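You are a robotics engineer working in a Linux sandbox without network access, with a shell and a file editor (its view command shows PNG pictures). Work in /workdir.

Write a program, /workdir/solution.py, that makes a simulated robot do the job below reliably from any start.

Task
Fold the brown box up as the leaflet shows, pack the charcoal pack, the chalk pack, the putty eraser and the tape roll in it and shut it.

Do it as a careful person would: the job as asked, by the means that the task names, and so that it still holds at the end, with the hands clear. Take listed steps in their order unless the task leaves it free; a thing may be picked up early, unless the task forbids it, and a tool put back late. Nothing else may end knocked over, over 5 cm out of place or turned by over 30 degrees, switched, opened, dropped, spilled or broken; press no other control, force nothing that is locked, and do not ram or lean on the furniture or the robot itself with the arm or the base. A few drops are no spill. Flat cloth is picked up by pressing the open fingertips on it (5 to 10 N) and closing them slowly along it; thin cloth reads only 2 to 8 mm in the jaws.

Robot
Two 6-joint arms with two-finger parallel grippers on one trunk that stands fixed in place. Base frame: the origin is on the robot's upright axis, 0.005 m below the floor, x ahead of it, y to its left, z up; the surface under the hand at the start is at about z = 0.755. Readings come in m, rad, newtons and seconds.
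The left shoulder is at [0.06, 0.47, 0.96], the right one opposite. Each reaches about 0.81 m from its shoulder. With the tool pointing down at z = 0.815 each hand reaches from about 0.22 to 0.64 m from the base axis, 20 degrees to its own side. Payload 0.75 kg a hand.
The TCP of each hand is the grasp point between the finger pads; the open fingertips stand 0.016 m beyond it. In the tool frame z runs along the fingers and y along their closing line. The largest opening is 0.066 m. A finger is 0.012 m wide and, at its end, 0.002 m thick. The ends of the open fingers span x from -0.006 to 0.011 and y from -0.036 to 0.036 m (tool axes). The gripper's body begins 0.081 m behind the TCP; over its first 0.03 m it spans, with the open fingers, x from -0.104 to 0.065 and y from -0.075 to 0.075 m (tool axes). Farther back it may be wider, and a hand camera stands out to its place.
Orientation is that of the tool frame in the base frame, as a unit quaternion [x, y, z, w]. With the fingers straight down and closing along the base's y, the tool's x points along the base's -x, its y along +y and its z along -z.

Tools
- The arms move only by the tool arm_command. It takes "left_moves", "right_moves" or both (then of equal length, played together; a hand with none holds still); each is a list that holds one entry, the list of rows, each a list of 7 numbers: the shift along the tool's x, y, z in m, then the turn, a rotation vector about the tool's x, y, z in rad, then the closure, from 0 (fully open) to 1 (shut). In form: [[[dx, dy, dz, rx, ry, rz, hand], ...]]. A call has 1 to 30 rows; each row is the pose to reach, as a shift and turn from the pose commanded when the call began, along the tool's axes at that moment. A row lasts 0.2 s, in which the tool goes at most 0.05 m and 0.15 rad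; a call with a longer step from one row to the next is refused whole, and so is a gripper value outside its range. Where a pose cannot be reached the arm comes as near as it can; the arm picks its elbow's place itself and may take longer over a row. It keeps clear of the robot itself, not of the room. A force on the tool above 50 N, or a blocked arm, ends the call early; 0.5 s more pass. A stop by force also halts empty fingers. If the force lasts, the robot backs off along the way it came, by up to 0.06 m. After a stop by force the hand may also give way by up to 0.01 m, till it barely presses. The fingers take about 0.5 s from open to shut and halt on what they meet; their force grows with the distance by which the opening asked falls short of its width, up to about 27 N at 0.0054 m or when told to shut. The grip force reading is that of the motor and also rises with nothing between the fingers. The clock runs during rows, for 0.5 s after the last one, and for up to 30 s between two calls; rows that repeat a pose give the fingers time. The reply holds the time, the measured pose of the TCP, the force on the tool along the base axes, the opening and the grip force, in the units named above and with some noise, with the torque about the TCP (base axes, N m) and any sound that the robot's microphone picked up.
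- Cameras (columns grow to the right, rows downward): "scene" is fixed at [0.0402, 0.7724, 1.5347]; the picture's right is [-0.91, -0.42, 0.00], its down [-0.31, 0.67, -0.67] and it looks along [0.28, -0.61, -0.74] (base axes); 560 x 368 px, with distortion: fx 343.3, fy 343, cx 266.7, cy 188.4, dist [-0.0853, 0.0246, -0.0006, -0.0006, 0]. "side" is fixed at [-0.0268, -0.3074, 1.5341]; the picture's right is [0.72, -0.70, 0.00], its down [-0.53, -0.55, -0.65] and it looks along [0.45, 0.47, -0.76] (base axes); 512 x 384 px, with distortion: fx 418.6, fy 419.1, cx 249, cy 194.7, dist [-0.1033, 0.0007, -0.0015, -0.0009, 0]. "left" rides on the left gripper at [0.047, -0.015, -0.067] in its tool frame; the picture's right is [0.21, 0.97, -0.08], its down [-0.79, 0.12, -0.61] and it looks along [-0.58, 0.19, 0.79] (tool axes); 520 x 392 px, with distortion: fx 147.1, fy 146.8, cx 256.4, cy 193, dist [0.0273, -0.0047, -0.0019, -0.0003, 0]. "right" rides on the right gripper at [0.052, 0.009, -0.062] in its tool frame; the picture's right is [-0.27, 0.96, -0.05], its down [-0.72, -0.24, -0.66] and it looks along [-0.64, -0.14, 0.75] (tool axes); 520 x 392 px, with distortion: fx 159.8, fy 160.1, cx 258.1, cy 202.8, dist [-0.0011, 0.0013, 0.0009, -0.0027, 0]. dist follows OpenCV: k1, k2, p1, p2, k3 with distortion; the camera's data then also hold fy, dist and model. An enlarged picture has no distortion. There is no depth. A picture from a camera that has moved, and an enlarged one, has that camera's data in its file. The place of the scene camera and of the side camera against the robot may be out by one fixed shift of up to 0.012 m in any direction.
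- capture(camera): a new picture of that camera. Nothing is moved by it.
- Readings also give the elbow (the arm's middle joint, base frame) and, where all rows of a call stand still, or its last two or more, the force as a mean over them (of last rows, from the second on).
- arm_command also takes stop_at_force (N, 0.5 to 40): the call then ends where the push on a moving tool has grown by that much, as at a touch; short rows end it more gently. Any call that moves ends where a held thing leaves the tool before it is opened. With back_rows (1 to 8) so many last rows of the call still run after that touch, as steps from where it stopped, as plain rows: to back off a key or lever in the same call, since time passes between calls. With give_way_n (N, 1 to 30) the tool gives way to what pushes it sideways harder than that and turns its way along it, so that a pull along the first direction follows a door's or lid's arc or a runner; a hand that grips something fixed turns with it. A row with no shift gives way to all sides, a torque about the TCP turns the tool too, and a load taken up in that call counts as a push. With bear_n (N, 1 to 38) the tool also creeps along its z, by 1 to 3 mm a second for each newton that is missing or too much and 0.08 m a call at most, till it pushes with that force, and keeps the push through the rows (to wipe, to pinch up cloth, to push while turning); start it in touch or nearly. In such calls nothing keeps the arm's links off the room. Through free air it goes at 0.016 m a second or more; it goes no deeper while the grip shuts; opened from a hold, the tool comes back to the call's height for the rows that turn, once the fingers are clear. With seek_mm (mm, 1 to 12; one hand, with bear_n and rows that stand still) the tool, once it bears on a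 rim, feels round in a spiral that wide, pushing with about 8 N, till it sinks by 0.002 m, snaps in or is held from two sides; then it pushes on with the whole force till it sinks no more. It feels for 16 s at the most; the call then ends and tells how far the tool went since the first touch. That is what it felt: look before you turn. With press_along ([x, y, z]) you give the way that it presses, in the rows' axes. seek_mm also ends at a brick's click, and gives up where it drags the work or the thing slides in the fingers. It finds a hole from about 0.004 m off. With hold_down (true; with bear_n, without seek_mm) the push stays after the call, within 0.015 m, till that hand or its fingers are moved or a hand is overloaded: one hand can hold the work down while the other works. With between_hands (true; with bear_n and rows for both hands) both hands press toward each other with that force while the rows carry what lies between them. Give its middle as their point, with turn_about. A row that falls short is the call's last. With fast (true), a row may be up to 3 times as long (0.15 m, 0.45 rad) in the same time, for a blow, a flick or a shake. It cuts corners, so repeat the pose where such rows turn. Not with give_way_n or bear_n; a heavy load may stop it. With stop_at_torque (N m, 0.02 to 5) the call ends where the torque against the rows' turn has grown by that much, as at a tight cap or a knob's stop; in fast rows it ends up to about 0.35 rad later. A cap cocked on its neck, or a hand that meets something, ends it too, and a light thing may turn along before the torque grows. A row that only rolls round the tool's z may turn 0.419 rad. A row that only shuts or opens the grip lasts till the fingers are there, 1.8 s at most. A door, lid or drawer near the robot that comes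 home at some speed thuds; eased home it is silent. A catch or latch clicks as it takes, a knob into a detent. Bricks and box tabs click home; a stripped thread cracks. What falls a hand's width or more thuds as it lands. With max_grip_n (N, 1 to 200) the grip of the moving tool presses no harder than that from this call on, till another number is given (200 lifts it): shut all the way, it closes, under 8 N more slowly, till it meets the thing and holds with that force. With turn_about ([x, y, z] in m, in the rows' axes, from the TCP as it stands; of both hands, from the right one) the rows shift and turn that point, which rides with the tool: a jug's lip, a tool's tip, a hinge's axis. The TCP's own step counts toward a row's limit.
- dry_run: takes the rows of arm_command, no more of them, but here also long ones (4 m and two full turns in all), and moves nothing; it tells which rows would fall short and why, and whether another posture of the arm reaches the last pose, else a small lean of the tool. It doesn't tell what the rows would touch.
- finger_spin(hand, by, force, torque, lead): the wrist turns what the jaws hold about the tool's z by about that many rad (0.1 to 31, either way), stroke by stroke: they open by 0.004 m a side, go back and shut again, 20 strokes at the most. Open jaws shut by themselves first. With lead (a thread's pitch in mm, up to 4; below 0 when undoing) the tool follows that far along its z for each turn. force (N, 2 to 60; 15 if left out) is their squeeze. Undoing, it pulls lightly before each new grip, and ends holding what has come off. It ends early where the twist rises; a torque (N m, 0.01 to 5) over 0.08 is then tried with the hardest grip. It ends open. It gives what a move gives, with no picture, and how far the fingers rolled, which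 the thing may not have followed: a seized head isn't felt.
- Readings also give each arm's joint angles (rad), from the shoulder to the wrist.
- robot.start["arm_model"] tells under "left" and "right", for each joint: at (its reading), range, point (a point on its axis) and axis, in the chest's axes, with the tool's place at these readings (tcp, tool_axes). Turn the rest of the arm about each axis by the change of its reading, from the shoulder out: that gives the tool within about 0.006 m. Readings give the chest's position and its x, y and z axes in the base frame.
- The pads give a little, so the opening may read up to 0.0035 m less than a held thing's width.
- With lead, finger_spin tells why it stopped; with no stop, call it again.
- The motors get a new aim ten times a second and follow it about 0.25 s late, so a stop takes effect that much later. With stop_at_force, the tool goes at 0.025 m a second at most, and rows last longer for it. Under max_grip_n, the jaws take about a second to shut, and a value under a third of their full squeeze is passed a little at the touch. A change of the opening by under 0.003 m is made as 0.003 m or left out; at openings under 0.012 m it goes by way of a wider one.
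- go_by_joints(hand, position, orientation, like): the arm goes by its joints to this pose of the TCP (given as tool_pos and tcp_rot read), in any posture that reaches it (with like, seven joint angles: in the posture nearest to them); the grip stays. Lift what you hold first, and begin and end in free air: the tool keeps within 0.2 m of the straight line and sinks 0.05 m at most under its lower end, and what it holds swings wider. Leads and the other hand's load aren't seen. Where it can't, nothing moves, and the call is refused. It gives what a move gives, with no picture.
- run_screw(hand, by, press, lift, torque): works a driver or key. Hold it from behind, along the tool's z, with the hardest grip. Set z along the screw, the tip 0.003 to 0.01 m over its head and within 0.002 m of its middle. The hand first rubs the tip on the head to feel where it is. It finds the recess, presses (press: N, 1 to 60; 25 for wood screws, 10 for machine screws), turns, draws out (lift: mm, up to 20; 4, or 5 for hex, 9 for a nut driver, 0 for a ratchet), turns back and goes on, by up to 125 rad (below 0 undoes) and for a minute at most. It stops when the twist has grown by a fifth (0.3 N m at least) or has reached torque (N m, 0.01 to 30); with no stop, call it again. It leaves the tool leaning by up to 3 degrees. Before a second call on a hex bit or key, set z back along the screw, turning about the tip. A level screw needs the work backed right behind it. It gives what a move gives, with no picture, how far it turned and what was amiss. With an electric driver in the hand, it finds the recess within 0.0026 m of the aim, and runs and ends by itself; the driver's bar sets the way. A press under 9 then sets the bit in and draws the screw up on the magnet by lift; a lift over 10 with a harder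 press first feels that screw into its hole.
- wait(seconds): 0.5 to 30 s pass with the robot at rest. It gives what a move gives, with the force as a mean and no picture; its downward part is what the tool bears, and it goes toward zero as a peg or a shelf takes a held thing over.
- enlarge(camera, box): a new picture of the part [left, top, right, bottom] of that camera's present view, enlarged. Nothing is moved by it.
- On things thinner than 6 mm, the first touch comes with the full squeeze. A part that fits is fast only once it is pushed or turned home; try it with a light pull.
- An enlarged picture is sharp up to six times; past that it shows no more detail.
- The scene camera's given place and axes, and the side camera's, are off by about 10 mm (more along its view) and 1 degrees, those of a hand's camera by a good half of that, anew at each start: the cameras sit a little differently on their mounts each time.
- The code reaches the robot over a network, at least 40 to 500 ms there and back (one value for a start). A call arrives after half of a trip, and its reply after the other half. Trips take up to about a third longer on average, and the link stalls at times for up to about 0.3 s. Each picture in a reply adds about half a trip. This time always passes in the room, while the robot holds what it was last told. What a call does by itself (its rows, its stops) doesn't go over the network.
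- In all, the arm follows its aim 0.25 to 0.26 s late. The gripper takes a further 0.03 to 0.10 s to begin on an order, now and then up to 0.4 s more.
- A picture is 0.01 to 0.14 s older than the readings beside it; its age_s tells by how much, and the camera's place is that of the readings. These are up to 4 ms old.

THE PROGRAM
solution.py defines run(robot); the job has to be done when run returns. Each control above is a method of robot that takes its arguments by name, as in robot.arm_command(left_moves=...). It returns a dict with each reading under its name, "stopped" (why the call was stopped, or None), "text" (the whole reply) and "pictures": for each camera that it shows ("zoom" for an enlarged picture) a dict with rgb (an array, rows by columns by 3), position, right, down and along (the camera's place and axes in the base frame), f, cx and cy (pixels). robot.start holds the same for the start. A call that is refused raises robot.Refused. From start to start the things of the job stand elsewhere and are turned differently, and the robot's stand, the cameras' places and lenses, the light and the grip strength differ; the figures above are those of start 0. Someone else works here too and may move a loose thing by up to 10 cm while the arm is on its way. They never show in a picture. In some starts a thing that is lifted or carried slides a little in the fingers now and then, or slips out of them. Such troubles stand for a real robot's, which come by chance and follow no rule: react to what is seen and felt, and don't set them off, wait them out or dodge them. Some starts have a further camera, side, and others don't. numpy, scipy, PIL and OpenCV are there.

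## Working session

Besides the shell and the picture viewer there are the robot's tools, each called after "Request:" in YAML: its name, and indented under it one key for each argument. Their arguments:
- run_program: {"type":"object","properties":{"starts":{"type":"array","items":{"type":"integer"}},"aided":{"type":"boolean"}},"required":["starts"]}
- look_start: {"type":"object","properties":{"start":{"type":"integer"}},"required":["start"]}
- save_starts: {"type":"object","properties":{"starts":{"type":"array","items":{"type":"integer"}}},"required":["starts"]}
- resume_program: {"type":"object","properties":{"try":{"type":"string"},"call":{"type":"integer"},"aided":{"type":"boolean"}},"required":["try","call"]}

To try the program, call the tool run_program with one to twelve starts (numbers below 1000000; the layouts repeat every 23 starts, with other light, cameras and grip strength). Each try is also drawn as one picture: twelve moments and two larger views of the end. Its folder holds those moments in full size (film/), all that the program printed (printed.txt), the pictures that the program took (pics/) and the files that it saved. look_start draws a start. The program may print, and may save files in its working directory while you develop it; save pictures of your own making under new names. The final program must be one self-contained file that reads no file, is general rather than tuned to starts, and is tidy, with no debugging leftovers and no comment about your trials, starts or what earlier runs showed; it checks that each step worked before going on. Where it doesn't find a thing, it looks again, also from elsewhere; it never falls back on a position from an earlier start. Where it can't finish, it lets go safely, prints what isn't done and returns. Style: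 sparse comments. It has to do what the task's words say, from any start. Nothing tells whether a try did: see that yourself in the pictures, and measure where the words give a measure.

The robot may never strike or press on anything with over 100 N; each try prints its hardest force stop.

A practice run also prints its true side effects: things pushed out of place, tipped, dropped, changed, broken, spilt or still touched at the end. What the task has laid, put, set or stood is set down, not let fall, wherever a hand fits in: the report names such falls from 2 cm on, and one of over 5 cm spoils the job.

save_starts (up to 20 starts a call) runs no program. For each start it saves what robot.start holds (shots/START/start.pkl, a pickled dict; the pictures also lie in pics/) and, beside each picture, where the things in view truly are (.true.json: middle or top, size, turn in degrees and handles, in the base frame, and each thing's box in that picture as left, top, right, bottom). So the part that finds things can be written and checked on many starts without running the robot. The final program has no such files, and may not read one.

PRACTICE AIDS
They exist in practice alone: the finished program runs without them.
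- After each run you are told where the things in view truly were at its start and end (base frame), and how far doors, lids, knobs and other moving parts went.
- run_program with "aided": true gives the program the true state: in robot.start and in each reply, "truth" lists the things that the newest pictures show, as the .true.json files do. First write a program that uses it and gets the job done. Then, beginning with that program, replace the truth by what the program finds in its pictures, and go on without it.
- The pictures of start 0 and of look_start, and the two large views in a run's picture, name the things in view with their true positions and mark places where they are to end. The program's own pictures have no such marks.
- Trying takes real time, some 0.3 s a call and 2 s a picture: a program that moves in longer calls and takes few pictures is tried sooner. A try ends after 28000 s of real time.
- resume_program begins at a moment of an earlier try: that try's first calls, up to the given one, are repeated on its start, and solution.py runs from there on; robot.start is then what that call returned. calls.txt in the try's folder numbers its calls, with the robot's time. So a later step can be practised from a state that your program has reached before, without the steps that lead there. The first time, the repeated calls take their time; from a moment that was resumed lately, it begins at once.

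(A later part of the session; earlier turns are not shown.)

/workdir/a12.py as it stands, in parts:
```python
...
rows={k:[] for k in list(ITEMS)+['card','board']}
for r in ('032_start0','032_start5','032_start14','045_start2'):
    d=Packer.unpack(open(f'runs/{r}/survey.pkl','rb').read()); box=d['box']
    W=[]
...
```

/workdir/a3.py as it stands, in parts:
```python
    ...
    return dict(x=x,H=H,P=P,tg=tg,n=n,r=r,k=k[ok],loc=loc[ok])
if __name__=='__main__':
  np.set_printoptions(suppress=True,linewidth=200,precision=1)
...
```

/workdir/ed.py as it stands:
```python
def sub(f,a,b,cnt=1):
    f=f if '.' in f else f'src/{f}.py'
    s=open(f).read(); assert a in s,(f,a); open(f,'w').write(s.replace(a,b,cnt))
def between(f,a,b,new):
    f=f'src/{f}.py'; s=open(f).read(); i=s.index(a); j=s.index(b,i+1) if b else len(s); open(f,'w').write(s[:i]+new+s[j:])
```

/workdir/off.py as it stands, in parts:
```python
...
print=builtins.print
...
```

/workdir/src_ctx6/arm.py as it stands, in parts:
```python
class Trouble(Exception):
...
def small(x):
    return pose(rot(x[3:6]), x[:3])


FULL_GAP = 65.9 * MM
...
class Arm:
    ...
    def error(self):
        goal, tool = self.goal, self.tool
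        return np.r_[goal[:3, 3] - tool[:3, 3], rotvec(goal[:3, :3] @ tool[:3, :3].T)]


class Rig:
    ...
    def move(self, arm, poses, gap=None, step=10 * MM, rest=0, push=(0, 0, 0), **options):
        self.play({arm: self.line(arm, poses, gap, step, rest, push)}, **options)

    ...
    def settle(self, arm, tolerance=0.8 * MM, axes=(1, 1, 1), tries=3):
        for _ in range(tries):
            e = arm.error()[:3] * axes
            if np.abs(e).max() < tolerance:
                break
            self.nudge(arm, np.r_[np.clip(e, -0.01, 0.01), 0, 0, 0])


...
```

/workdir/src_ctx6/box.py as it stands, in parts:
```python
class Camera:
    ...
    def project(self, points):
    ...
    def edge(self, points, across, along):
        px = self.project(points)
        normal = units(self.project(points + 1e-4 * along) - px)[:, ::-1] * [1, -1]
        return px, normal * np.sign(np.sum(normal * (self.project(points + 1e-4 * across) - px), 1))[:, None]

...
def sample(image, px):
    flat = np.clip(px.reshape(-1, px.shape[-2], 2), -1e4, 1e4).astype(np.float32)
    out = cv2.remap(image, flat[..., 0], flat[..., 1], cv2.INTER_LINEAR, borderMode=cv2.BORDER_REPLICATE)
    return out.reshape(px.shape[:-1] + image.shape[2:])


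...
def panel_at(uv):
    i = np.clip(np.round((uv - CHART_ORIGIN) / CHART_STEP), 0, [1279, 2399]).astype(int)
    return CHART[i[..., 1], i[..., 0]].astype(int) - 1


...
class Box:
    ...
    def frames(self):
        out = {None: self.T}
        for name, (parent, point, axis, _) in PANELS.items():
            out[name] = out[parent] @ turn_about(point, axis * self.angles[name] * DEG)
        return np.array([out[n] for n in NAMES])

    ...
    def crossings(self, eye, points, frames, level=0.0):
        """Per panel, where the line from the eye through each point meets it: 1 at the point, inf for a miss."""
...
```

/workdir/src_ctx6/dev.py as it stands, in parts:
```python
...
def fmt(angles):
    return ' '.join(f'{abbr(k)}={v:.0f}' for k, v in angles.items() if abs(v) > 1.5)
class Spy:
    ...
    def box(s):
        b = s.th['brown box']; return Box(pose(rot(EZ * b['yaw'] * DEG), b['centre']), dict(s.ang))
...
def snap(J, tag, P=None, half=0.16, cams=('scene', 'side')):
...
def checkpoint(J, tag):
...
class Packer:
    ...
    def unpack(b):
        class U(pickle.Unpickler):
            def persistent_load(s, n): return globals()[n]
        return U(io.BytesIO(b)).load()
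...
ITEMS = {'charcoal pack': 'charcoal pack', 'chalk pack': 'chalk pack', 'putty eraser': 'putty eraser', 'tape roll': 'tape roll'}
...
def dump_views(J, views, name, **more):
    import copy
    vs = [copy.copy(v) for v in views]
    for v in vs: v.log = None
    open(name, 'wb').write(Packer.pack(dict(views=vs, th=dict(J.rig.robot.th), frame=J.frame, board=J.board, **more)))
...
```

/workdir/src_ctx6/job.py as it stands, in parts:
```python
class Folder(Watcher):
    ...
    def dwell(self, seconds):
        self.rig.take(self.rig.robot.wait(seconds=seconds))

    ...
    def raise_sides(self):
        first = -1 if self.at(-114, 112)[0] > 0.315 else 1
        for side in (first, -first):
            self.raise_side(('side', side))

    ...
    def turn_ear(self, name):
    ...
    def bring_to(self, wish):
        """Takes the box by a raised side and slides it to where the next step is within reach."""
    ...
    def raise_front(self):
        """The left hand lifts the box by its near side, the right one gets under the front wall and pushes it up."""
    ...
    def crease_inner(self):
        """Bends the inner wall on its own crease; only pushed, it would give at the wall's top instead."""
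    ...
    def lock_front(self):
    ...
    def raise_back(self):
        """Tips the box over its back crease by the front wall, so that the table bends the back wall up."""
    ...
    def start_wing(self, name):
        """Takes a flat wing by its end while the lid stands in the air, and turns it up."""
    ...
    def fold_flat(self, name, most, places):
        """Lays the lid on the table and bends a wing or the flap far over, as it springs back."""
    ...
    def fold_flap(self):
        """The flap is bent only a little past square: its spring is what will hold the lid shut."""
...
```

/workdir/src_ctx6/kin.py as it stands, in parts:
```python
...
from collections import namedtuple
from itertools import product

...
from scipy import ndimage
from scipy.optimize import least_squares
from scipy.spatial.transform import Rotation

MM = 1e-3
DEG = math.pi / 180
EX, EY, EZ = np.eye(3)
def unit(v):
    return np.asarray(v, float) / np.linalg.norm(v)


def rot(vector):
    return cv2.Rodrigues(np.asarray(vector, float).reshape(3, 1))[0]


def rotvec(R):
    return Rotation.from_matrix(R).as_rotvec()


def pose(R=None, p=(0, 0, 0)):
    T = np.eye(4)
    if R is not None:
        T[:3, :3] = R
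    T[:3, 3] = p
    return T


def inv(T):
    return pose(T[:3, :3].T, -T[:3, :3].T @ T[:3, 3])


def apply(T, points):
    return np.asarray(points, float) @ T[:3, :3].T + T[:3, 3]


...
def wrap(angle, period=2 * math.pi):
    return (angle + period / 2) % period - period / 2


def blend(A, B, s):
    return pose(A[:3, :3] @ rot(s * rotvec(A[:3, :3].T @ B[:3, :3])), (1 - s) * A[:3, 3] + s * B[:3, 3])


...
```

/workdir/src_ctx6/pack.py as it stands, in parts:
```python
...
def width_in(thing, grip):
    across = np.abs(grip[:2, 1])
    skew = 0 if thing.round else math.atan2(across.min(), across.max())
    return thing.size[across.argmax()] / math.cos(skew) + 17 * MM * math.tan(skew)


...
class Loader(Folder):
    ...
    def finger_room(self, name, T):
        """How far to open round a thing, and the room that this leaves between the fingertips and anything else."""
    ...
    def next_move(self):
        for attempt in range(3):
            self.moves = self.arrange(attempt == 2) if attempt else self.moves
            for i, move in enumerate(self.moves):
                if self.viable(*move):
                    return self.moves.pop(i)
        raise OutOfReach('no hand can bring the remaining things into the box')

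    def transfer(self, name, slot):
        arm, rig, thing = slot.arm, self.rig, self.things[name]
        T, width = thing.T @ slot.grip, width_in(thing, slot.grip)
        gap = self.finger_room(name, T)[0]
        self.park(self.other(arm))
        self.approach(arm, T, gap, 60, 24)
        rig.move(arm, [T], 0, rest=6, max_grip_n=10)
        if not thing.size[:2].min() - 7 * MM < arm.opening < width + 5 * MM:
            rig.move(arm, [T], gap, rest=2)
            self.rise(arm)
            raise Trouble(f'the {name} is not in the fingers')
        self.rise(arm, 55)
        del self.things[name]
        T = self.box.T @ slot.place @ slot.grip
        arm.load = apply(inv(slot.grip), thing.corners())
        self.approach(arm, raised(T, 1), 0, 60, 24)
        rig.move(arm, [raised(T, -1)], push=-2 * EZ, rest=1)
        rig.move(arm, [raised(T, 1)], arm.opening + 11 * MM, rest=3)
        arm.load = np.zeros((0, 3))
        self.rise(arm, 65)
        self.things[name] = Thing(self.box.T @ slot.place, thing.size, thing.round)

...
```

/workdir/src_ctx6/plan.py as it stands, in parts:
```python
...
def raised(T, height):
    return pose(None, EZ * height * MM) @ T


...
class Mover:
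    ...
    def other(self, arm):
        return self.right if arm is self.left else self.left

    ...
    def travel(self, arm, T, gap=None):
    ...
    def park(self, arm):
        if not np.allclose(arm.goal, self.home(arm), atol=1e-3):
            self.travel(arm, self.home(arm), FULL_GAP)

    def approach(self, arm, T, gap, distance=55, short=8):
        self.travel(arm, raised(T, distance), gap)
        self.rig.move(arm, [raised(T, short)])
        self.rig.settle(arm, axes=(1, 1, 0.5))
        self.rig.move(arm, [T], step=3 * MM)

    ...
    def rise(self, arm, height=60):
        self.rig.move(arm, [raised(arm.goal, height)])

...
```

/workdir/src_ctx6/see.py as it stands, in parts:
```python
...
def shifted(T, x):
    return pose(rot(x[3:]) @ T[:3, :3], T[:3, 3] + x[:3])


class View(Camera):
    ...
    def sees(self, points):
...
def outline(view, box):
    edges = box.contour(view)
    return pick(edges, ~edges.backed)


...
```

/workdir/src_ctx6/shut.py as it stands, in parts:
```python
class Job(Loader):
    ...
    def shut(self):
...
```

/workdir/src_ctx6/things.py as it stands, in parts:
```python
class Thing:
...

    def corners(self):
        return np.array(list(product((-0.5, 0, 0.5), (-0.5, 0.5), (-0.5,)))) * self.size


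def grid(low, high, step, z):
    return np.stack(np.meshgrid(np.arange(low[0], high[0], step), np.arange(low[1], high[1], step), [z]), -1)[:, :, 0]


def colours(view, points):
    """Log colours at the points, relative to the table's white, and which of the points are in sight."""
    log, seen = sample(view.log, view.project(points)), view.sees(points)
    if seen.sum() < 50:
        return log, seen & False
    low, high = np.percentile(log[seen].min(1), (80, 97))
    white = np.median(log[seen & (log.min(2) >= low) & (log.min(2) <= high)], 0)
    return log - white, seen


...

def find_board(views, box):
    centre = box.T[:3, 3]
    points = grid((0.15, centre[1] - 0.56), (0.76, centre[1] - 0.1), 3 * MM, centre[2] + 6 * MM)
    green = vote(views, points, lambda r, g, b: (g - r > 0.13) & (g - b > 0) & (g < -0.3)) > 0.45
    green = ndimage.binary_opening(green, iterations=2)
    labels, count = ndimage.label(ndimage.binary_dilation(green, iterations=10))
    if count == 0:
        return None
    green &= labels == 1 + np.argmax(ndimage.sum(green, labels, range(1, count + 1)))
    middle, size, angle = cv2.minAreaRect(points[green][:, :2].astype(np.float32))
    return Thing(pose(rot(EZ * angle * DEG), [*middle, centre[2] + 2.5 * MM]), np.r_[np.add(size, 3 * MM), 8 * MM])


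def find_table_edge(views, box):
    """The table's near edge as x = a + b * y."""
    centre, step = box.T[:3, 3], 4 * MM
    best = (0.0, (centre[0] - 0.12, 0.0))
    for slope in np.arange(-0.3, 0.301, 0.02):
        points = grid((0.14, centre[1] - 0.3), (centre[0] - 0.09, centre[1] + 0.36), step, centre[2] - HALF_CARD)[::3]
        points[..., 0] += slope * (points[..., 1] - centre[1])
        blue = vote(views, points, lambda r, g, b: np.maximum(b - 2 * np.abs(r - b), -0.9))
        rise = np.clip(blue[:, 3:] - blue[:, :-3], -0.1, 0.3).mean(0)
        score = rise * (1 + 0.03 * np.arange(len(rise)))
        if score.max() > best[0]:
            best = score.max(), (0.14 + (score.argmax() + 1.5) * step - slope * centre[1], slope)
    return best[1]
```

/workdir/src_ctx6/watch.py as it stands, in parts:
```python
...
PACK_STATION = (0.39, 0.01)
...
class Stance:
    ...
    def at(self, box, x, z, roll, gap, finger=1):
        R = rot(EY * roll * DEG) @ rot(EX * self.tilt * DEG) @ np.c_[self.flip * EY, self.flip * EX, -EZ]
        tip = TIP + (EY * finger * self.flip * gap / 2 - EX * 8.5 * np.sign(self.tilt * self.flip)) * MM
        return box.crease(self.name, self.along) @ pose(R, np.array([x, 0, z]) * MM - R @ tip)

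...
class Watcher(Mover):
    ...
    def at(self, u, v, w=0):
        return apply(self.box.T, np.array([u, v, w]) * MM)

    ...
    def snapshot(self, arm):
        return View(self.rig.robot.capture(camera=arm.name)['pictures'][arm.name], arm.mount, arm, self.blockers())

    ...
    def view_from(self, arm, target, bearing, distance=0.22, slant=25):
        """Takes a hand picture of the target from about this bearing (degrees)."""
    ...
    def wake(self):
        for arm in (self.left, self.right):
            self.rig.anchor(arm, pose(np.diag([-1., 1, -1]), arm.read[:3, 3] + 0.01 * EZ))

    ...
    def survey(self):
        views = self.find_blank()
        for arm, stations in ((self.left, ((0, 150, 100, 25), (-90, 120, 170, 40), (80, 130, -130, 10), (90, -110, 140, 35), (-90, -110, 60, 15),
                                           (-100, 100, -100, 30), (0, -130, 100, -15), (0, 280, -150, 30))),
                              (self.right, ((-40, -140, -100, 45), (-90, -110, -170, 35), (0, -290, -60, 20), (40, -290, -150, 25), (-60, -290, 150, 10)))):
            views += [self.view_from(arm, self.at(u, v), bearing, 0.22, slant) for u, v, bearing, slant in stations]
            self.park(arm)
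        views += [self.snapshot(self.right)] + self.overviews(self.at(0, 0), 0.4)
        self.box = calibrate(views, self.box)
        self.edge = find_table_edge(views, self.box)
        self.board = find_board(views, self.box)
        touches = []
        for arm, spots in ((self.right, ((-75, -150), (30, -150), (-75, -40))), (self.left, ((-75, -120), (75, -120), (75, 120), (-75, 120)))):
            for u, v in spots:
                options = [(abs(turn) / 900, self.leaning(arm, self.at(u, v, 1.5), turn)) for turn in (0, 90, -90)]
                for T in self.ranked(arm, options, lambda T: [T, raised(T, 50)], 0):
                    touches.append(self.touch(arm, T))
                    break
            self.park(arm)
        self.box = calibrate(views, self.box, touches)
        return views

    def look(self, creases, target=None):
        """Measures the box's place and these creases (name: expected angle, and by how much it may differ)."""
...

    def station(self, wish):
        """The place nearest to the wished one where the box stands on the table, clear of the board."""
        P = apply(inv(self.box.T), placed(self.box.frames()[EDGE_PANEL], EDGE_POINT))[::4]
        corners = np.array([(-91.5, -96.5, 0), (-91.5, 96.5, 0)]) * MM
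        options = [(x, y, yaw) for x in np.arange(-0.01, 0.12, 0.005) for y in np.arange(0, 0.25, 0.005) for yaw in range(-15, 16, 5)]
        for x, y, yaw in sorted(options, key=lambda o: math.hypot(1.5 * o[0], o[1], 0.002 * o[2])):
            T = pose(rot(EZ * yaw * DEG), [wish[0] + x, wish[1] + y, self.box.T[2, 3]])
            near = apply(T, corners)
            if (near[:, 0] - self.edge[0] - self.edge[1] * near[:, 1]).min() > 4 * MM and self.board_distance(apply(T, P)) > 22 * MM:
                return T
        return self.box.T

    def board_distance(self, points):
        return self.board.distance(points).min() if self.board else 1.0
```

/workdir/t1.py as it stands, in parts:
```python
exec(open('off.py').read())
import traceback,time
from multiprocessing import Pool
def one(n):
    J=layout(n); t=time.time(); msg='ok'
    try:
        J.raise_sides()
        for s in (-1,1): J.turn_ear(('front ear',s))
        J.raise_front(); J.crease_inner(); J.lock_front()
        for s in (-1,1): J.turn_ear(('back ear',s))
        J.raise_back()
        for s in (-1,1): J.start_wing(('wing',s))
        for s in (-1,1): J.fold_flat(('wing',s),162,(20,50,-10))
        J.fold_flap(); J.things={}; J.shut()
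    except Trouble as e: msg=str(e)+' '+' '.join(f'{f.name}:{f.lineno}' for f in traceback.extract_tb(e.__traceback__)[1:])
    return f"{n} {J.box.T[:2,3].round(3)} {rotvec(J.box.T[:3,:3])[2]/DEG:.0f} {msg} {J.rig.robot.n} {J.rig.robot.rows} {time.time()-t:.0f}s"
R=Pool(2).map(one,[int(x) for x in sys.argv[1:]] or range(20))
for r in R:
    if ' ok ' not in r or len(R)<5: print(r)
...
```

```bash
cd /workdir && cp -r src src_ctx7 && cat >> src/things.py <<'E'


# Usual size in mm, and the margins by which a log colour suits the thing.
KINDS = {
    'charcoal pack': ((105, 34, 18), lambda r, g, b: (-4.2 - 10 * g, 2.5 - 25 * np.abs(r - g + 0.02), 2.2 - 25 * np.abs(g - b + 0.02))),
    'chalk pack': ((85, 40, 18), lambda r, g, b: (12 * (r - g) - 3.2, 20 * (g - b) + 0.6)),
    'putty eraser': ((44, 34, 18), lambda r, g, b: (16 * (b - g) - 2.1, 10 * (b - r) - 2)),
    'tape roll': ((52, 52, 18), lambda r, g, b: (25 * (g - b) - 2.7, 20 * (g - b) - 40 * (r - g), 25 * (r - g) + 1.5, 10 * g + 6.5)),
}


def likeness(view, points, name, box, step):
    """Up to 1 where the view shows the thing's colour at the points, print included, down to -1 where not, 0 where hidden."""
    r, g, b = np.moveaxis(sample(view.log, view.project(points)) - white_of(view, box), 2, 0)
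    like = np.clip(np.min(KINDS[name][1](r, g, b), 0), -1, 1).astype(np.float32)
    seen = view.sees(points)
    seen[seen] = box.crossings(view.T[:3, 3], points[seen], box.frames()).min(0) > 1
    span = 1 + 2 * round(3.5 * MM / step)
    return seen * cv2.morphologyEx(like * seen, cv2.MORPH_CLOSE, cv2.getStructuringElement(cv2.MORPH_ELLIPSE, (span, span)))


def silhouette(thing, eye, points, step):
    """Which of the grid points, level with the thing's top, it covers as seen from the eye."""
    top = apply(thing.T, thing.outline())
    foot = eye + (top - EZ * thing.size[2] - eye) * (eye[2] - top[0, 2]) / (eye[2] - top[0, 2] + thing.size[2])
    hull = cv2.convexHull(np.round((np.vstack([top, foot]) - points[0, 0])[:, :2] / step * 16).astype(np.int32))
    return cv2.fillConvexPoly(np.zeros(points.shape[:2], np.uint8), hull, 1, shift=4)


def fit_thing(views, name, guess, box, resize=True):
    """Fits the thing's silhouettes to the views. Also gives how well they show it: near 1 if clearly, 0 if not at all."""
    middle = guess.T[:3, 3]
    points = grid(middle - 0.09, middle + 0.09, MM, middle[2] + guess.size[2] / 2)
    maps = [(v.T[:3, 3], likeness(v, points, name, box, MM)) for v in views]
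    maps = [(eye, like) for eye, like in maps if np.mean(like[silhouette(guess, eye, points, MM) > 0] != 0) > 0.6]

    def shape(x):
        size = guess.size + np.array([x[3], x[3 if guess.round else 4], 0]) * MM
        return Thing(shifted(guess.T, np.r_[x[:2] * MM, 0, 0, 0, x[2] * 2 * DEG]), size, guess.round)

    def score(x):
        return sum(cv2.mean(like, mask)[0] * mask.sum() for eye, like in maps for mask in [silhouette(shape(x), eye, points, MM)]) - x[3:] @ x[3:]

    x, ways = np.zeros(5), np.eye(5)[:5 if resize else 3]
    for step in (4, 4, 4, 4, 2, 2, 2, 1, 1, 1, 0.5, 0.5):
        for way in ways:
            x = max((x + k * step * way for k in (0, -1, 1)), key=score)
    found, contrasts = shape(x), [0.0] * (not maps)
    for eye, like in maps:
        inner = silhouette(found, eye, points, MM)
        ring = cv2.dilate(inner, np.ones((13, 13))) - inner
        contrasts.append(np.mean(like[(inner > 0) & (like != 0)] > 0) - np.mean(like[ring > 0] > 0))
    return found, np.median(contrasts)


def spot_thing(views, name, box, points, step, allowed):
    """The likeliest places and turns of the thing among the allowed grid points."""
    likes = np.array([likeness(v, points, name, box, step) for v in views])
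    share = (np.maximum(likes, 0).sum(0) / np.maximum((likes != 0).sum(0), 1.3)).astype(np.float32)
    patch = grid([-22 * step] * 2, [22.5 * step] * 2, step, 0)
    things = [Thing(pose(rot(EZ * yaw * DEG)), np.array(KINDS[name][0]) * MM, name == 'tape roll') for yaw in range(0, 180, 12)]
    scores = []
    for thing in things:
        distance = thing.distance(patch.reshape(-1, 3)).reshape(patch.shape[:2])
        inner, ring = distance == 0, (distance > 4 * MM) & (distance < 13 * MM)
        scores.append(cv2.filter2D(share, -1, inner / inner.sum() - ring / ring.sum()) * allowed)
    scores = np.array(scores)
    while scores.max() > 0.25:
        k, i, j = np.unravel_index(scores.argmax(), scores.shape)
        yield Thing(pose(things[k].T[:3, :3], points[i, j]), things[k].size, things[k].round)
        scores[:, np.linalg.norm(points - points[i, j], axis=2) < 0.04] = 0
E
PYTHONPATH=. python3 - <<'E'
from ed import *
sub('things','''    def corners(self):
        return np.array(list(product((-0.5, 0, 0.5), (-0.5, 0.5), (-0.5,)))) * self.size
''','''    def outline(self):
        if self.round:
            return np.array([(math.cos(a), math.sin(a), 1) for a in np.arange(24) * 15 * DEG]) * self.size / 2
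        return np.array(list(product((-1, 0, 1), (-1, 1), [1]))) * self.size / 2
''')
between('things','def colours(view, points):','def find_board','''def white_of(view, box):
    """The log colour of the table in this view."""
    points = grid((0.28, -0.4), (0.62, 0.6), 6 * MM, box.T[2, 3])
    log = sample(view.log, view.project(points))[view.sees(points)]
    log = log if len(log) > 50 else view.log.reshape(-1, 3)
    low, high = np.percentile(log.min(1), (75, 95))
    return np.median(log[(log.min(1) >= low) & (log.min(1) <= high)], 0)


def vote(views, box, points, measure):
    total, weight = np.zeros((2,) + points.shape[:2])
    for view in views:
        seen = view.sees(points)
        total += seen * measure(*np.moveaxis(sample(view.log, view.project(points)) - white_of(view, box), 2, 0))
        weight += seen
    return (total / np.maximum(weight, 1)).astype(np.float32)


''')
sub('things','vote(views, points, lambda r, g, b: (g - r','vote(views, box, points, lambda r, g, b: (g - r')
sub('things','vote(views, points, lambda r, g, b: np.max','vote(views, box, points, lambda r, g, b: np.max')
sub('watch','''    def station(self, wish):''','''    def resting(self, thing):
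        """Puts the thing at the height of what lies under it."""
        centre = thing.T[:3, 3]
        centre[2] = self.table + 4 * MM
        if self.board_distance([centre]) == 0:
            centre[2] += 4 * MM
        elif panel_at(apply(inv(self.box.T), centre)[:2]) != 0:
            centre[2] -= 3 * MM
        centre[2] += thing.size[2] / 2 - 0.5 * MM
        return thing

    def find_things(self, views):
        step = 3 * MM
        points = grid((0.18, -0.42), (0.78, max(self.box.T[1, 3], 0.1) + 0.2), step, self.table + 24 * MM)
        flat = points.reshape(-1, 3)
        near = np.linalg.norm(flat - self.box.T[:3, 3], axis=1) < 0.24
        near |= self.board.distance(flat) < 0.13 if self.board else True
        allowed = (near & (flat[:, 0] > self.edge[0] + self.edge[1] * flat[:, 1])).reshape(points.shape[:2])
        self.things = {}
        for name in KINDS:
            fits = [fit_thing(views, name, self.resting(guess), self.box) for guess in islice(spot_thing(views, name, self.box, points, step, allowed), 3)]
            for thing, clearness in sorted(fits, key=lambda fit: fit[1])[-1:]:
                if clearness > 0.45:
                    self.things[name] = thing

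    def station(self, wish):''')
sub('kin','from itertools import product','from itertools import islice, product')
sub('kin','from scipy.optimize import least_squares\n','')
sub('pack','thing.corners()','-thing.outline()')
E
cat > t8.py <<'E'
exec(open('off.py').read())
import time
def prep(d):
    for v in d['views']: v.log=np.log(cv2.GaussianBlur(v.rgb.astype(np.float32),(0,0),0.8)+25)
FITS=[]
ft=fit_thing
def fit_thing(*a,**k):
    r=ft(*a,**k); FITS.append((a[1],r[1])); return r
def report(J,d):
    out=[]
    for k in ITEMS:
        if k not in d['th']: continue
        t=d['th'][k]; T=d['frame']@pose(rot(EZ*t['yaw']*DEG),t['centre']); q='/'.join(f'{c:.2f}'[1:] for n,c in FITS if n==k)
        if k not in J.things: out.append(f'{k[:4]} MISSING {q}'); continue
        x=J.things[k]; D=inv(T)@x.T
        out.append(f"{k[:4]} {(D[:3,3]*1000).round().astype(int).tolist()} {0 if x.round else wrap(rotvec(D[:3,:3])[2],math.pi)/DEG:.0f}d s{((x.size-t['size'])*1000).round().astype(int).tolist()} {q}".replace(', ',','))
    FITS.clear()
    return ' | '.join(out)
if __name__=='__main__':
  for r in ('032_start0','032_start5','032_start14','045_start2'):
    d=Packer.unpack(open(f'runs/{r}/survey.pkl','rb').read()); prep(d)
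    J=Job.__new__(Job); J.box=d['box']; J.board=find_board(d['views'],J.box); J.edge=find_table_edge(d['views'],J.box)
    for vs in (d['views'][-6:],d['views'][-5:-3]):
        t=time.time(); J.find_things(vs); print(r,len(vs),report(J,d),f'{time.time()-t:.1f}s')
E
OMP_NUM_THREADS=1 python3 t8.py
```

```text
032_start0 6 char [13,2,0] 1d s[-14,-4,1] .80/.84/.63 | chal [3,0,0] -0d s[-3,-3,1] .96/.65/.63 | putt [0,2,0] -1d s[-1,-3,1] .91 | tape [-1,2,0] 0d s[-8,-8,0] .46 2.4s
032_start0 2 char [3,3,0] -0d s[3,-1,1] .86/.72/.65 | chal [3,1,0] -0d s[-3,-3,1] .97/.69/.64 | putt [0,3,0] -1d s[-1,-3,1] .94 | tape [-4,4,0] 0d s[-10,-10,0] .52 0.8s
032_start5 6 char [0,0,-1] -1d s[-1,-4,0] .82/.70/.79 | chal [2,1,0] 0d s[-4,-3,1] .99/.74/.59 | putt [-1,-3,0] 0d s[-6,-1,2] .94 | tape [5,-3,-1] 0d s[-2,-2,-2] .65 1.8s
032_start5 2 char [-1,0,-1] -1d s[-1,-4,0] .89/.82/.71 | chal MISSING .00 | putt MISSING  | tape [-332,-244,-8] 0d s[-12,-12,-2] .46 0.5s
032_start14 6 char [0,0,-1] -1d s[-1,-6,-1] .76/.63/.43 | chal [0,-1,0] -0d s[-2,-4,0] .96/.79/.73 | putt [0,2,1] 1d s[-3,-1,2] .95 | tape [-2,0,0] 0d s[-1,-1,0] .62 2.3s
032_start14 2 char [-1,-2,-1] -1d s[-1,-6,-1] .76/.71/.57 | chal [0,-1,0] -0d s[-1,-4,0] .97/.82/.84 | putt [0,1,1] -1d s[-1,-2,2] .96 | tape [0,-2,0] 0d s[-4,-4,0] .60 0.9s
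045_start2 6 char [-3,2,0] -1d s[-1,-7,1] .85/.64/.59 | chal [0,-1,0] -0d s[-1,-2,0] .94/.64/.60 | putt [1,-1,1] -0d s[-2,-3,2] .92 | tape [1,-1,0] 0d s[-2,-2,0] .63 2.5s
045_start2 2 char [-2,1,0] -1d s[-2,-8,1] .91/.83/.68 | chal [0,0,0] -0d s[0,-2,0] .98/.63/.67 | putt [1,-1,1] -1d s[-1,-2,2] .95 | tape [1,0,0] 0d s[-1,-1,0] .74 0.9s
```

```bash
cd /workdir && cat > a13.py <<'E'
__name__='x'
exec(open('t8.py').read())
def tiles(J,d,views,names,n=6):
    rows=[]
    for k in names:
        t=d['th'][k]; T=d['frame']@pose(rot(EZ*t['yaw']*DEG),t['centre']); g=Thing(T,t['size'],k=='tape roll'); m=T[:3,3]
        P=grid(m-0.065,m+0.0645,MM,m[2]+g.size[2]/2); row=[]
        for v in views:
            like=likeness(v,P,k,J.box,MM); s=silhouette(g,v.T[:3,3],P,MM)
            if np.mean(like[s>0]!=0)<0.6: continue
            im=sample(v.rgb,v.project(P)); L=np.dstack([(like*127+128).astype(np.uint8)]*3); e=s-cv2.erode(s,np.ones((3,3)))>0; L[e]=(255,0,0)
            row.append(np.hstack([im,L]))
        row=(row+[np.zeros((130,260,3),np.uint8)]*n)[:n]; rows.append(np.hstack(row))
    return rows
if len(sys.argv)==1:
  rows=[]
  for r in ('032_start0','032_start5','045_start2'):
    d=Packer.unpack(open(f'runs/{r}/survey.pkl','rb').read()); prep(d)
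    J=Job.__new__(Job); J.box=d['box']
    rows+=tiles(J,d,d['views'][-7:],['charcoal pack','tape roll']+['chalk pack']*(r[-1]=='5'))
  Image.fromarray(np.vstack(rows)).save('v/a.png')
E
python3 a13.py
```

```text
(no output)
```

View /workdir/v/a.png

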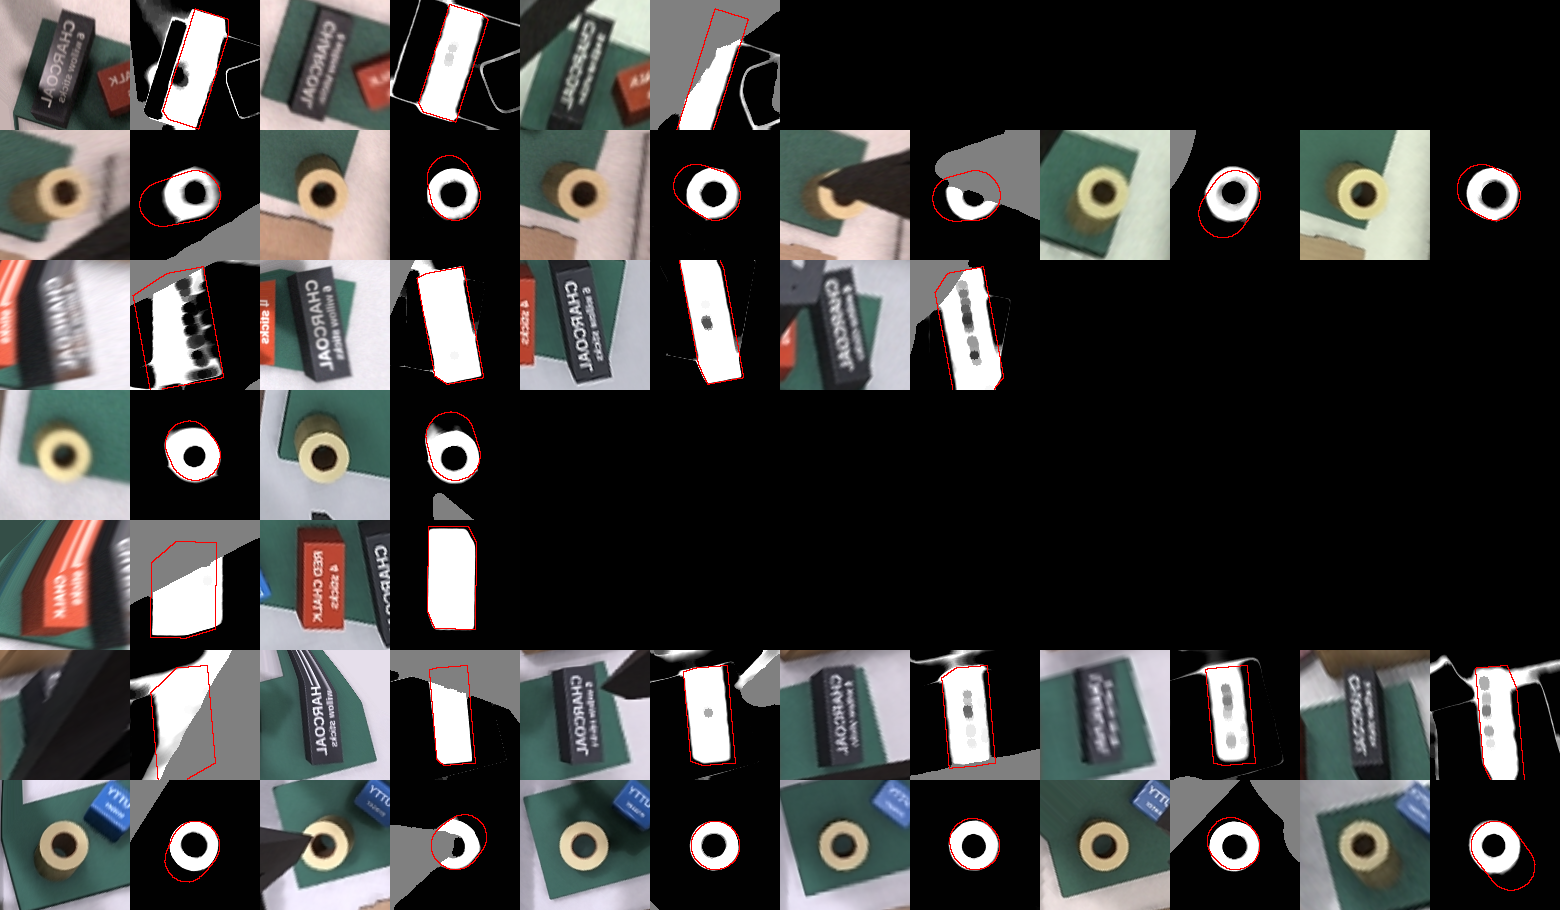

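```bash
cd /workdir && PYTHONPATH=. python3 - <<'E'
from ed import *
between('things','def silhouette(','def spot_thing','''def silhouette(thing, eye, points):
    """Which points of a millimetre grid, level with the thing's top, show its colour to the eye. A roll's sides are dull."""
    def filled(corners):
        hull = cv2.convexHull(np.round((corners - points[0, 0])[:, :2] / MM * 16).astype(np.int32))
        return cv2.fillConvexPoly(np.zeros(points.shape[:2], np.uint8), hull, 1, shift=4)

    top = apply(thing.T, thing.outline())
    if thing.round:
        return filled(top) - filled(apply(thing.T, 0.4 * thing.outline()))
    height = eye[2] - top[0, 2]
    return filled(np.vstack([top, eye + (top - EZ * thing.size[2] - eye) * height / (height + thing.size[2])]))


def fit_thing(views, name, guess, box, stiffness=2):
    """Fits the thing's silhouettes to the views. Also gives how well they show it: near 1 if clearly, 0 if not at all."""
    middle, maps = guess.T[:3, 3], []
    points = grid(middle - 0.09, middle + 0.09, MM, middle[2] + guess.size[2] / 2)
    for view in views:
        eye, like = view.T[:3, 3], likeness(view, points, name, box, MM)
        if unit(eye - middle)[2] > 0.45 and np.mean(like[silhouette(guess, eye, points) > 0] != 0) > 0.6:
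            maps.append((eye, like * unit(eye - middle)[2] ** 2))

    def shape(x, blur=2.5):
        size = guess.size + np.array([x[3] - blur, x[3 if guess.round else 4] - blur, 0]) * MM
        return Thing(guess.T @ small(np.r_[x[:2] * MM, 0, 0, 0, x[2] * 2 * DEG]), size, guess.round)

    def score(x):
        return np.mean([np.sum(like * silhouette(shape(x), eye, points)) for eye, like in maps]) - stiffness / 4 * x[3:] @ x[3:]

    def contrast(eye, like):
        inner = silhouette(shape(x), eye, points)
        ring = cv2.dilate(inner, np.ones((17, 17))) - cv2.dilate(inner, np.ones((5, 5)))
        return np.sum(inner * like > 0) / max(np.sum(inner * like != 0), 1) - np.mean(like[ring > 0] > 0)

    if not maps:
        return guess, 0.0
    x, ways = np.zeros(5), np.vstack([np.eye(5), [(1, 0, 0, 2, 0), (1, 0, 0, -2, 0), (0, 1, 0, 0, 2), (0, 1, 0, 0, -2)]])
    for step, way in product((4, 4, 4, 2, 2, 1, 1, 0.5), ways):
        x = max((x + k * step * way for k in (0, -1, 1)), key=score)
    return shape(x, 0), np.median([contrast(*m) for m in maps]) - 0.03 * max(np.abs(x[3:]).max() - 9, 0)


''')
sub('watch','''            fits = [fit_thing(views, name, self.resting(guess), self.box) for guess in islice(spot_thing(views, name, self.box, points, step, allowed), 3)]
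            for thing, clearness in sorted(fits, key=lambda fit: fit[1])[-1:]:
                if clearness > 0.45:
                    self.things[name] = thing
''','''            for guess in islice(spot_thing(views, name, self.box, points, step, allowed), 3):
                thing, clearness = fit_thing(views, name, self.resting(guess), self.box)
                if clearness > 0.6:
                    self.things[name] = thing
                    break
''')
E
OMP_NUM_THREADS=1 python3 t8.py
```

```text
032_start0 6 char [1,2,0] -0d s[3,-2,1] .90 | chal [2,0,0] -0d s[-1,-1,1] .98 | putt [0,3,0] -1d s[1,-1,1] .95 | tape [3,-2,0] 0d s[4,4,0] .86 1.9s
032_start0 2 char [3,2,0] -0d s[5,2,1] .90 | chal [2,1,0] -0d s[0,-1,1] .98 | putt [0,3,0] -0d s[0,-1,1] .96 | tape [4,-2,0] 0d s[3,3,0] .88 0.7s
032_start5 6 char [0,0,-1] -1d s[0,-2,0] .89 | chal [2,1,0] 0d s[-1,-1,1] .99 | putt [-1,-2,0] -2d s[-3,1,2] .98 | tape [2,0,-1] 0d s[6,6,-2] .86 1.4s
032_start5 2 char [-1,0,-1] -1d s[2,-1,0] .90 | chal MISSING .00 | putt MISSING  | tape MISSING .53 0.4s
032_start14 6 char [2,0,-1] -0d s[1,-3,-1] .84 | chal [0,-1,0] -0d s[0,-1,0] .98 | putt [0,2,1] 1d s[0,2,2] .97 | tape [-2,0,0] 0d s[3,3,0] .89 1.7s
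032_start14 2 char [-1,-2,-1] -1d s[2,-4,-1] .82 | chal [0,0,0] -0d s[1,-2,0] .99 | putt [0,1,1] -0d s[1,0,2] .98 | tape [-2,0,0] 0d s[2,2,0] .83 0.6s
045_start2 6 char [-3,2,0] -1d s[3,-4,1] .86 | chal [-1,-1,0] 1d s[2,0,0] .99 | putt [1,-1,1] -0d s[1,0,2] .98 | tape [1,0,0] 0d s[3,3,0] .91 1.9s
045_start2 2 char [-2,2,0] -1d s[1,-5,1] .94 | chal [-1,0,0] -0d s[3,0,0] .99 | putt [1,-1,1] -0d s[2,1,2] .97 | tape [1,0,0] 0d s[3,3,0] .91 0.7s
```

```bash
cd /workdir && PYTHONPATH=. python3 - <<'E'
from ed import *
sub('things','def shape(x, blur=2.5):','def shape(x, blur=0 if guess.round else 2.5):')
sub('watch','''        self.board = find_board(views, self.box)
''','''        self.board = find_board(views, self.box)
        close = self.board_views(((-70, 0, -90), (70, 0, -110)))
        self.board = find_board(close + views[-6:], self.box)
        self.find_things(close + views[-3:])
''')
sub('watch','''    def station(self, wish):''','''    def board_views(self, stations):
        middle = self.board.T[:3, 3] if self.board else self.at(0, -250)
        views = [self.view_from(self.right, middle + np.array([x, y, 0]) * MM, bearing, 0.27, 20) for x, y, bearing in stations]
        self.park(self.right)
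        return views

    def look_for_things(self):
        self.park(self.right)
        views = self.look({})
        self.park(self.left)
        for stations in (((-70, 0, -90), (70, 0, -110)), ((-130, -70, -140), (130, -70, -150), (-130, 90, -60), (130, 90, -110))):
            views += self.board_views(stations)
            self.find_things(views)
            if len(self.things) == len(KINDS):
                return views
        raise Trouble('not to be seen: ' + ', '.join(KINDS.keys() - self.things.keys()))

    def station(self, wish):''')
between('pack','    def transfer(self',None,'''    def pick_up(self, name, slot):
        arm, rig, thing = slot.arm, self.rig, self.things[name]
        self.park(self.other(arm))
        self.travel(arm, raised(thing.T @ slot.grip, 55), FULL_GAP)
        seen, clearness = fit_thing([self.snapshot(arm)], name, thing, self.box, 20)
        if clearness < 0.5 or np.linalg.norm((inv(thing.T) @ seen.T)[:3, 3]) > 9 * MM:
            raise Trouble(f'the {name} is no longer there')
        thing.T = blend(thing.T, seen.T, 0.7)
        T, width = thing.T @ slot.grip, width_in(thing, slot.grip)
        gap = self.finger_room(name, T)[0]
        rig.move(arm, [raised(T, 24)], gap, rest=2)
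        rig.settle(arm, axes=(1, 1, 0.5))
        rig.move(arm, [T], step=3 * MM)
        if arm.error()[2] > -8 * MM:
            rig.move(arm, [T], 0, rest=6, max_grip_n=10)
        if arm.gap or not thing.size[:2].min() - 8 * MM < arm.opening < width + 8 * MM:
            rig.move(arm, [T], gap, rest=2)
            raise Trouble(f'the {name} is not in the fingers')

    def transfer(self, name, slot):
        arm, rig = slot.arm, self.rig
        self.pick_up(name, slot)
        width = arm.opening
        self.rise(arm, 55)
        thing, T = self.things.pop(name), self.box.T @ slot.place @ slot.grip
        arm.load = apply(inv(slot.grip), -thing.outline())
        if arm.opening > width - 8 * MM:
            self.approach(arm, raised(T, 1), 0, 60, 24)
        if arm.opening < width - 8 * MM:
            raise Trouble(f'the {name} slipped out of the fingers')
        rig.move(arm, [raised(T, -1)], push=-2 * EZ, rest=1)
        rig.move(arm, [raised(T, 1)], arm.opening + 11 * MM, rest=3)
        arm.load = np.zeros((0, 3))
        self.rise(arm, 65)
        self.things[name] = Thing(self.box.T @ slot.place, thing.size, thing.round)

    def pack(self):
        if not any(map(self.packed, self.things)):
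            self.bring_to(PACK_STATION)
        for _ in range(10):
            self.look_for_things()
            if all(map(self.packed, self.things)):
                return
            self.far_limit = max(self.far_limit, *[t.T[0, 3] + 0.05 for t in self.things.values()])
            self.transfer(*self.next_move())
        raise Trouble('the things are not all in the box')
''')
E
cat >> src/dev.py <<'E'
real_find = Job.find_things
def dev_find(J, views):
    real_find(J, views); spy = J.rig.robot; out = []
    if not isinstance(spy, Spy): return
    frame = getattr(J, 'frame', None)
    if frame is None: frame = J.frame = J.box.T @ inv(spy.box().T) if spy.th else pose()
    for k in ITEMS:
        if k not in J.things: out.append(k[:4] + ' MISSING'); continue
        x = J.things[k]; s = f"{k[:4]} {(x.T[:2,3]*1000).round().astype(int).tolist()}"
        if k in spy.th:
            t = spy.th[k]; D = inv(frame @ pose(rot(EZ * t['yaw'] * DEG), t['centre'])) @ x.T
            s += f" d{np.linalg.norm(D[:2,3])*1000:.0f} z{D[2,3]*1000:.0f} {0 if x.round else wrap(rotvec(D[:3,:3])[2],math.pi)/DEG:.0f}°" + (f" TILT{t['tilt']}" if t['tilt'] > 3 else '')
        out.append(s)
    print(f'#{spy.n} THINGS', ' | '.join(out).replace(', ', ','))
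    dump_views(J, views, f'things{spy.n:04d}.pkl', box=J.box, edge=J.edge)
Job.find_things = dev_find
E
cat > src/e3.py <<'E'
STEPS=[('survey',lambda J:(J.wake(),J.survey())),('sides',lambda J:J.raise_sides()),
 ('ears',lambda J:[J.turn_ear(('front ear',s)) for s in (-1,1)]),('front',lambda J:J.raise_front()),('inner',lambda J:J.crease_inner()),('lock',lambda J:J.lock_front()),
 ('bears',lambda J:[J.turn_ear(('back ear',s)) for s in (-1,1)]),('back',lambda J:J.raise_back()),('wings1',lambda J:[J.start_wing(('wing',s)) for s in (-1,1)]),
 ('wings2',lambda J:[J.fold_flat(('wing',s),162,(20,50,-10)) for s in (-1,1)]),('flap',lambda J:J.fold_flap()),('packed',lambda J:J.pack()),('shut',lambda J:J.shut())]
def experiment(J,rig,L,R,spy):
    for tag,f in STEPS:
        f(J); checkpoint(J,tag)
    J.dwell(20); snap(J,'end',J.at(0,0,50),0.16,('scene',)); print(fmt(spy.ang))
E
grep -n "ear\|wing" t1.py; python3 build.py src/e3.py
```

```text
8:        for s in (-1,1): J.turn_ear(('front ear',s))
10:        for s in (-1,1): J.turn_ear(('back ear',s))
12:        for s in (-1,1): J.start_wing(('wing',s))
13:        for s in (-1,1): J.fold_flat(('wing',s),162,(20,50,-10))
```

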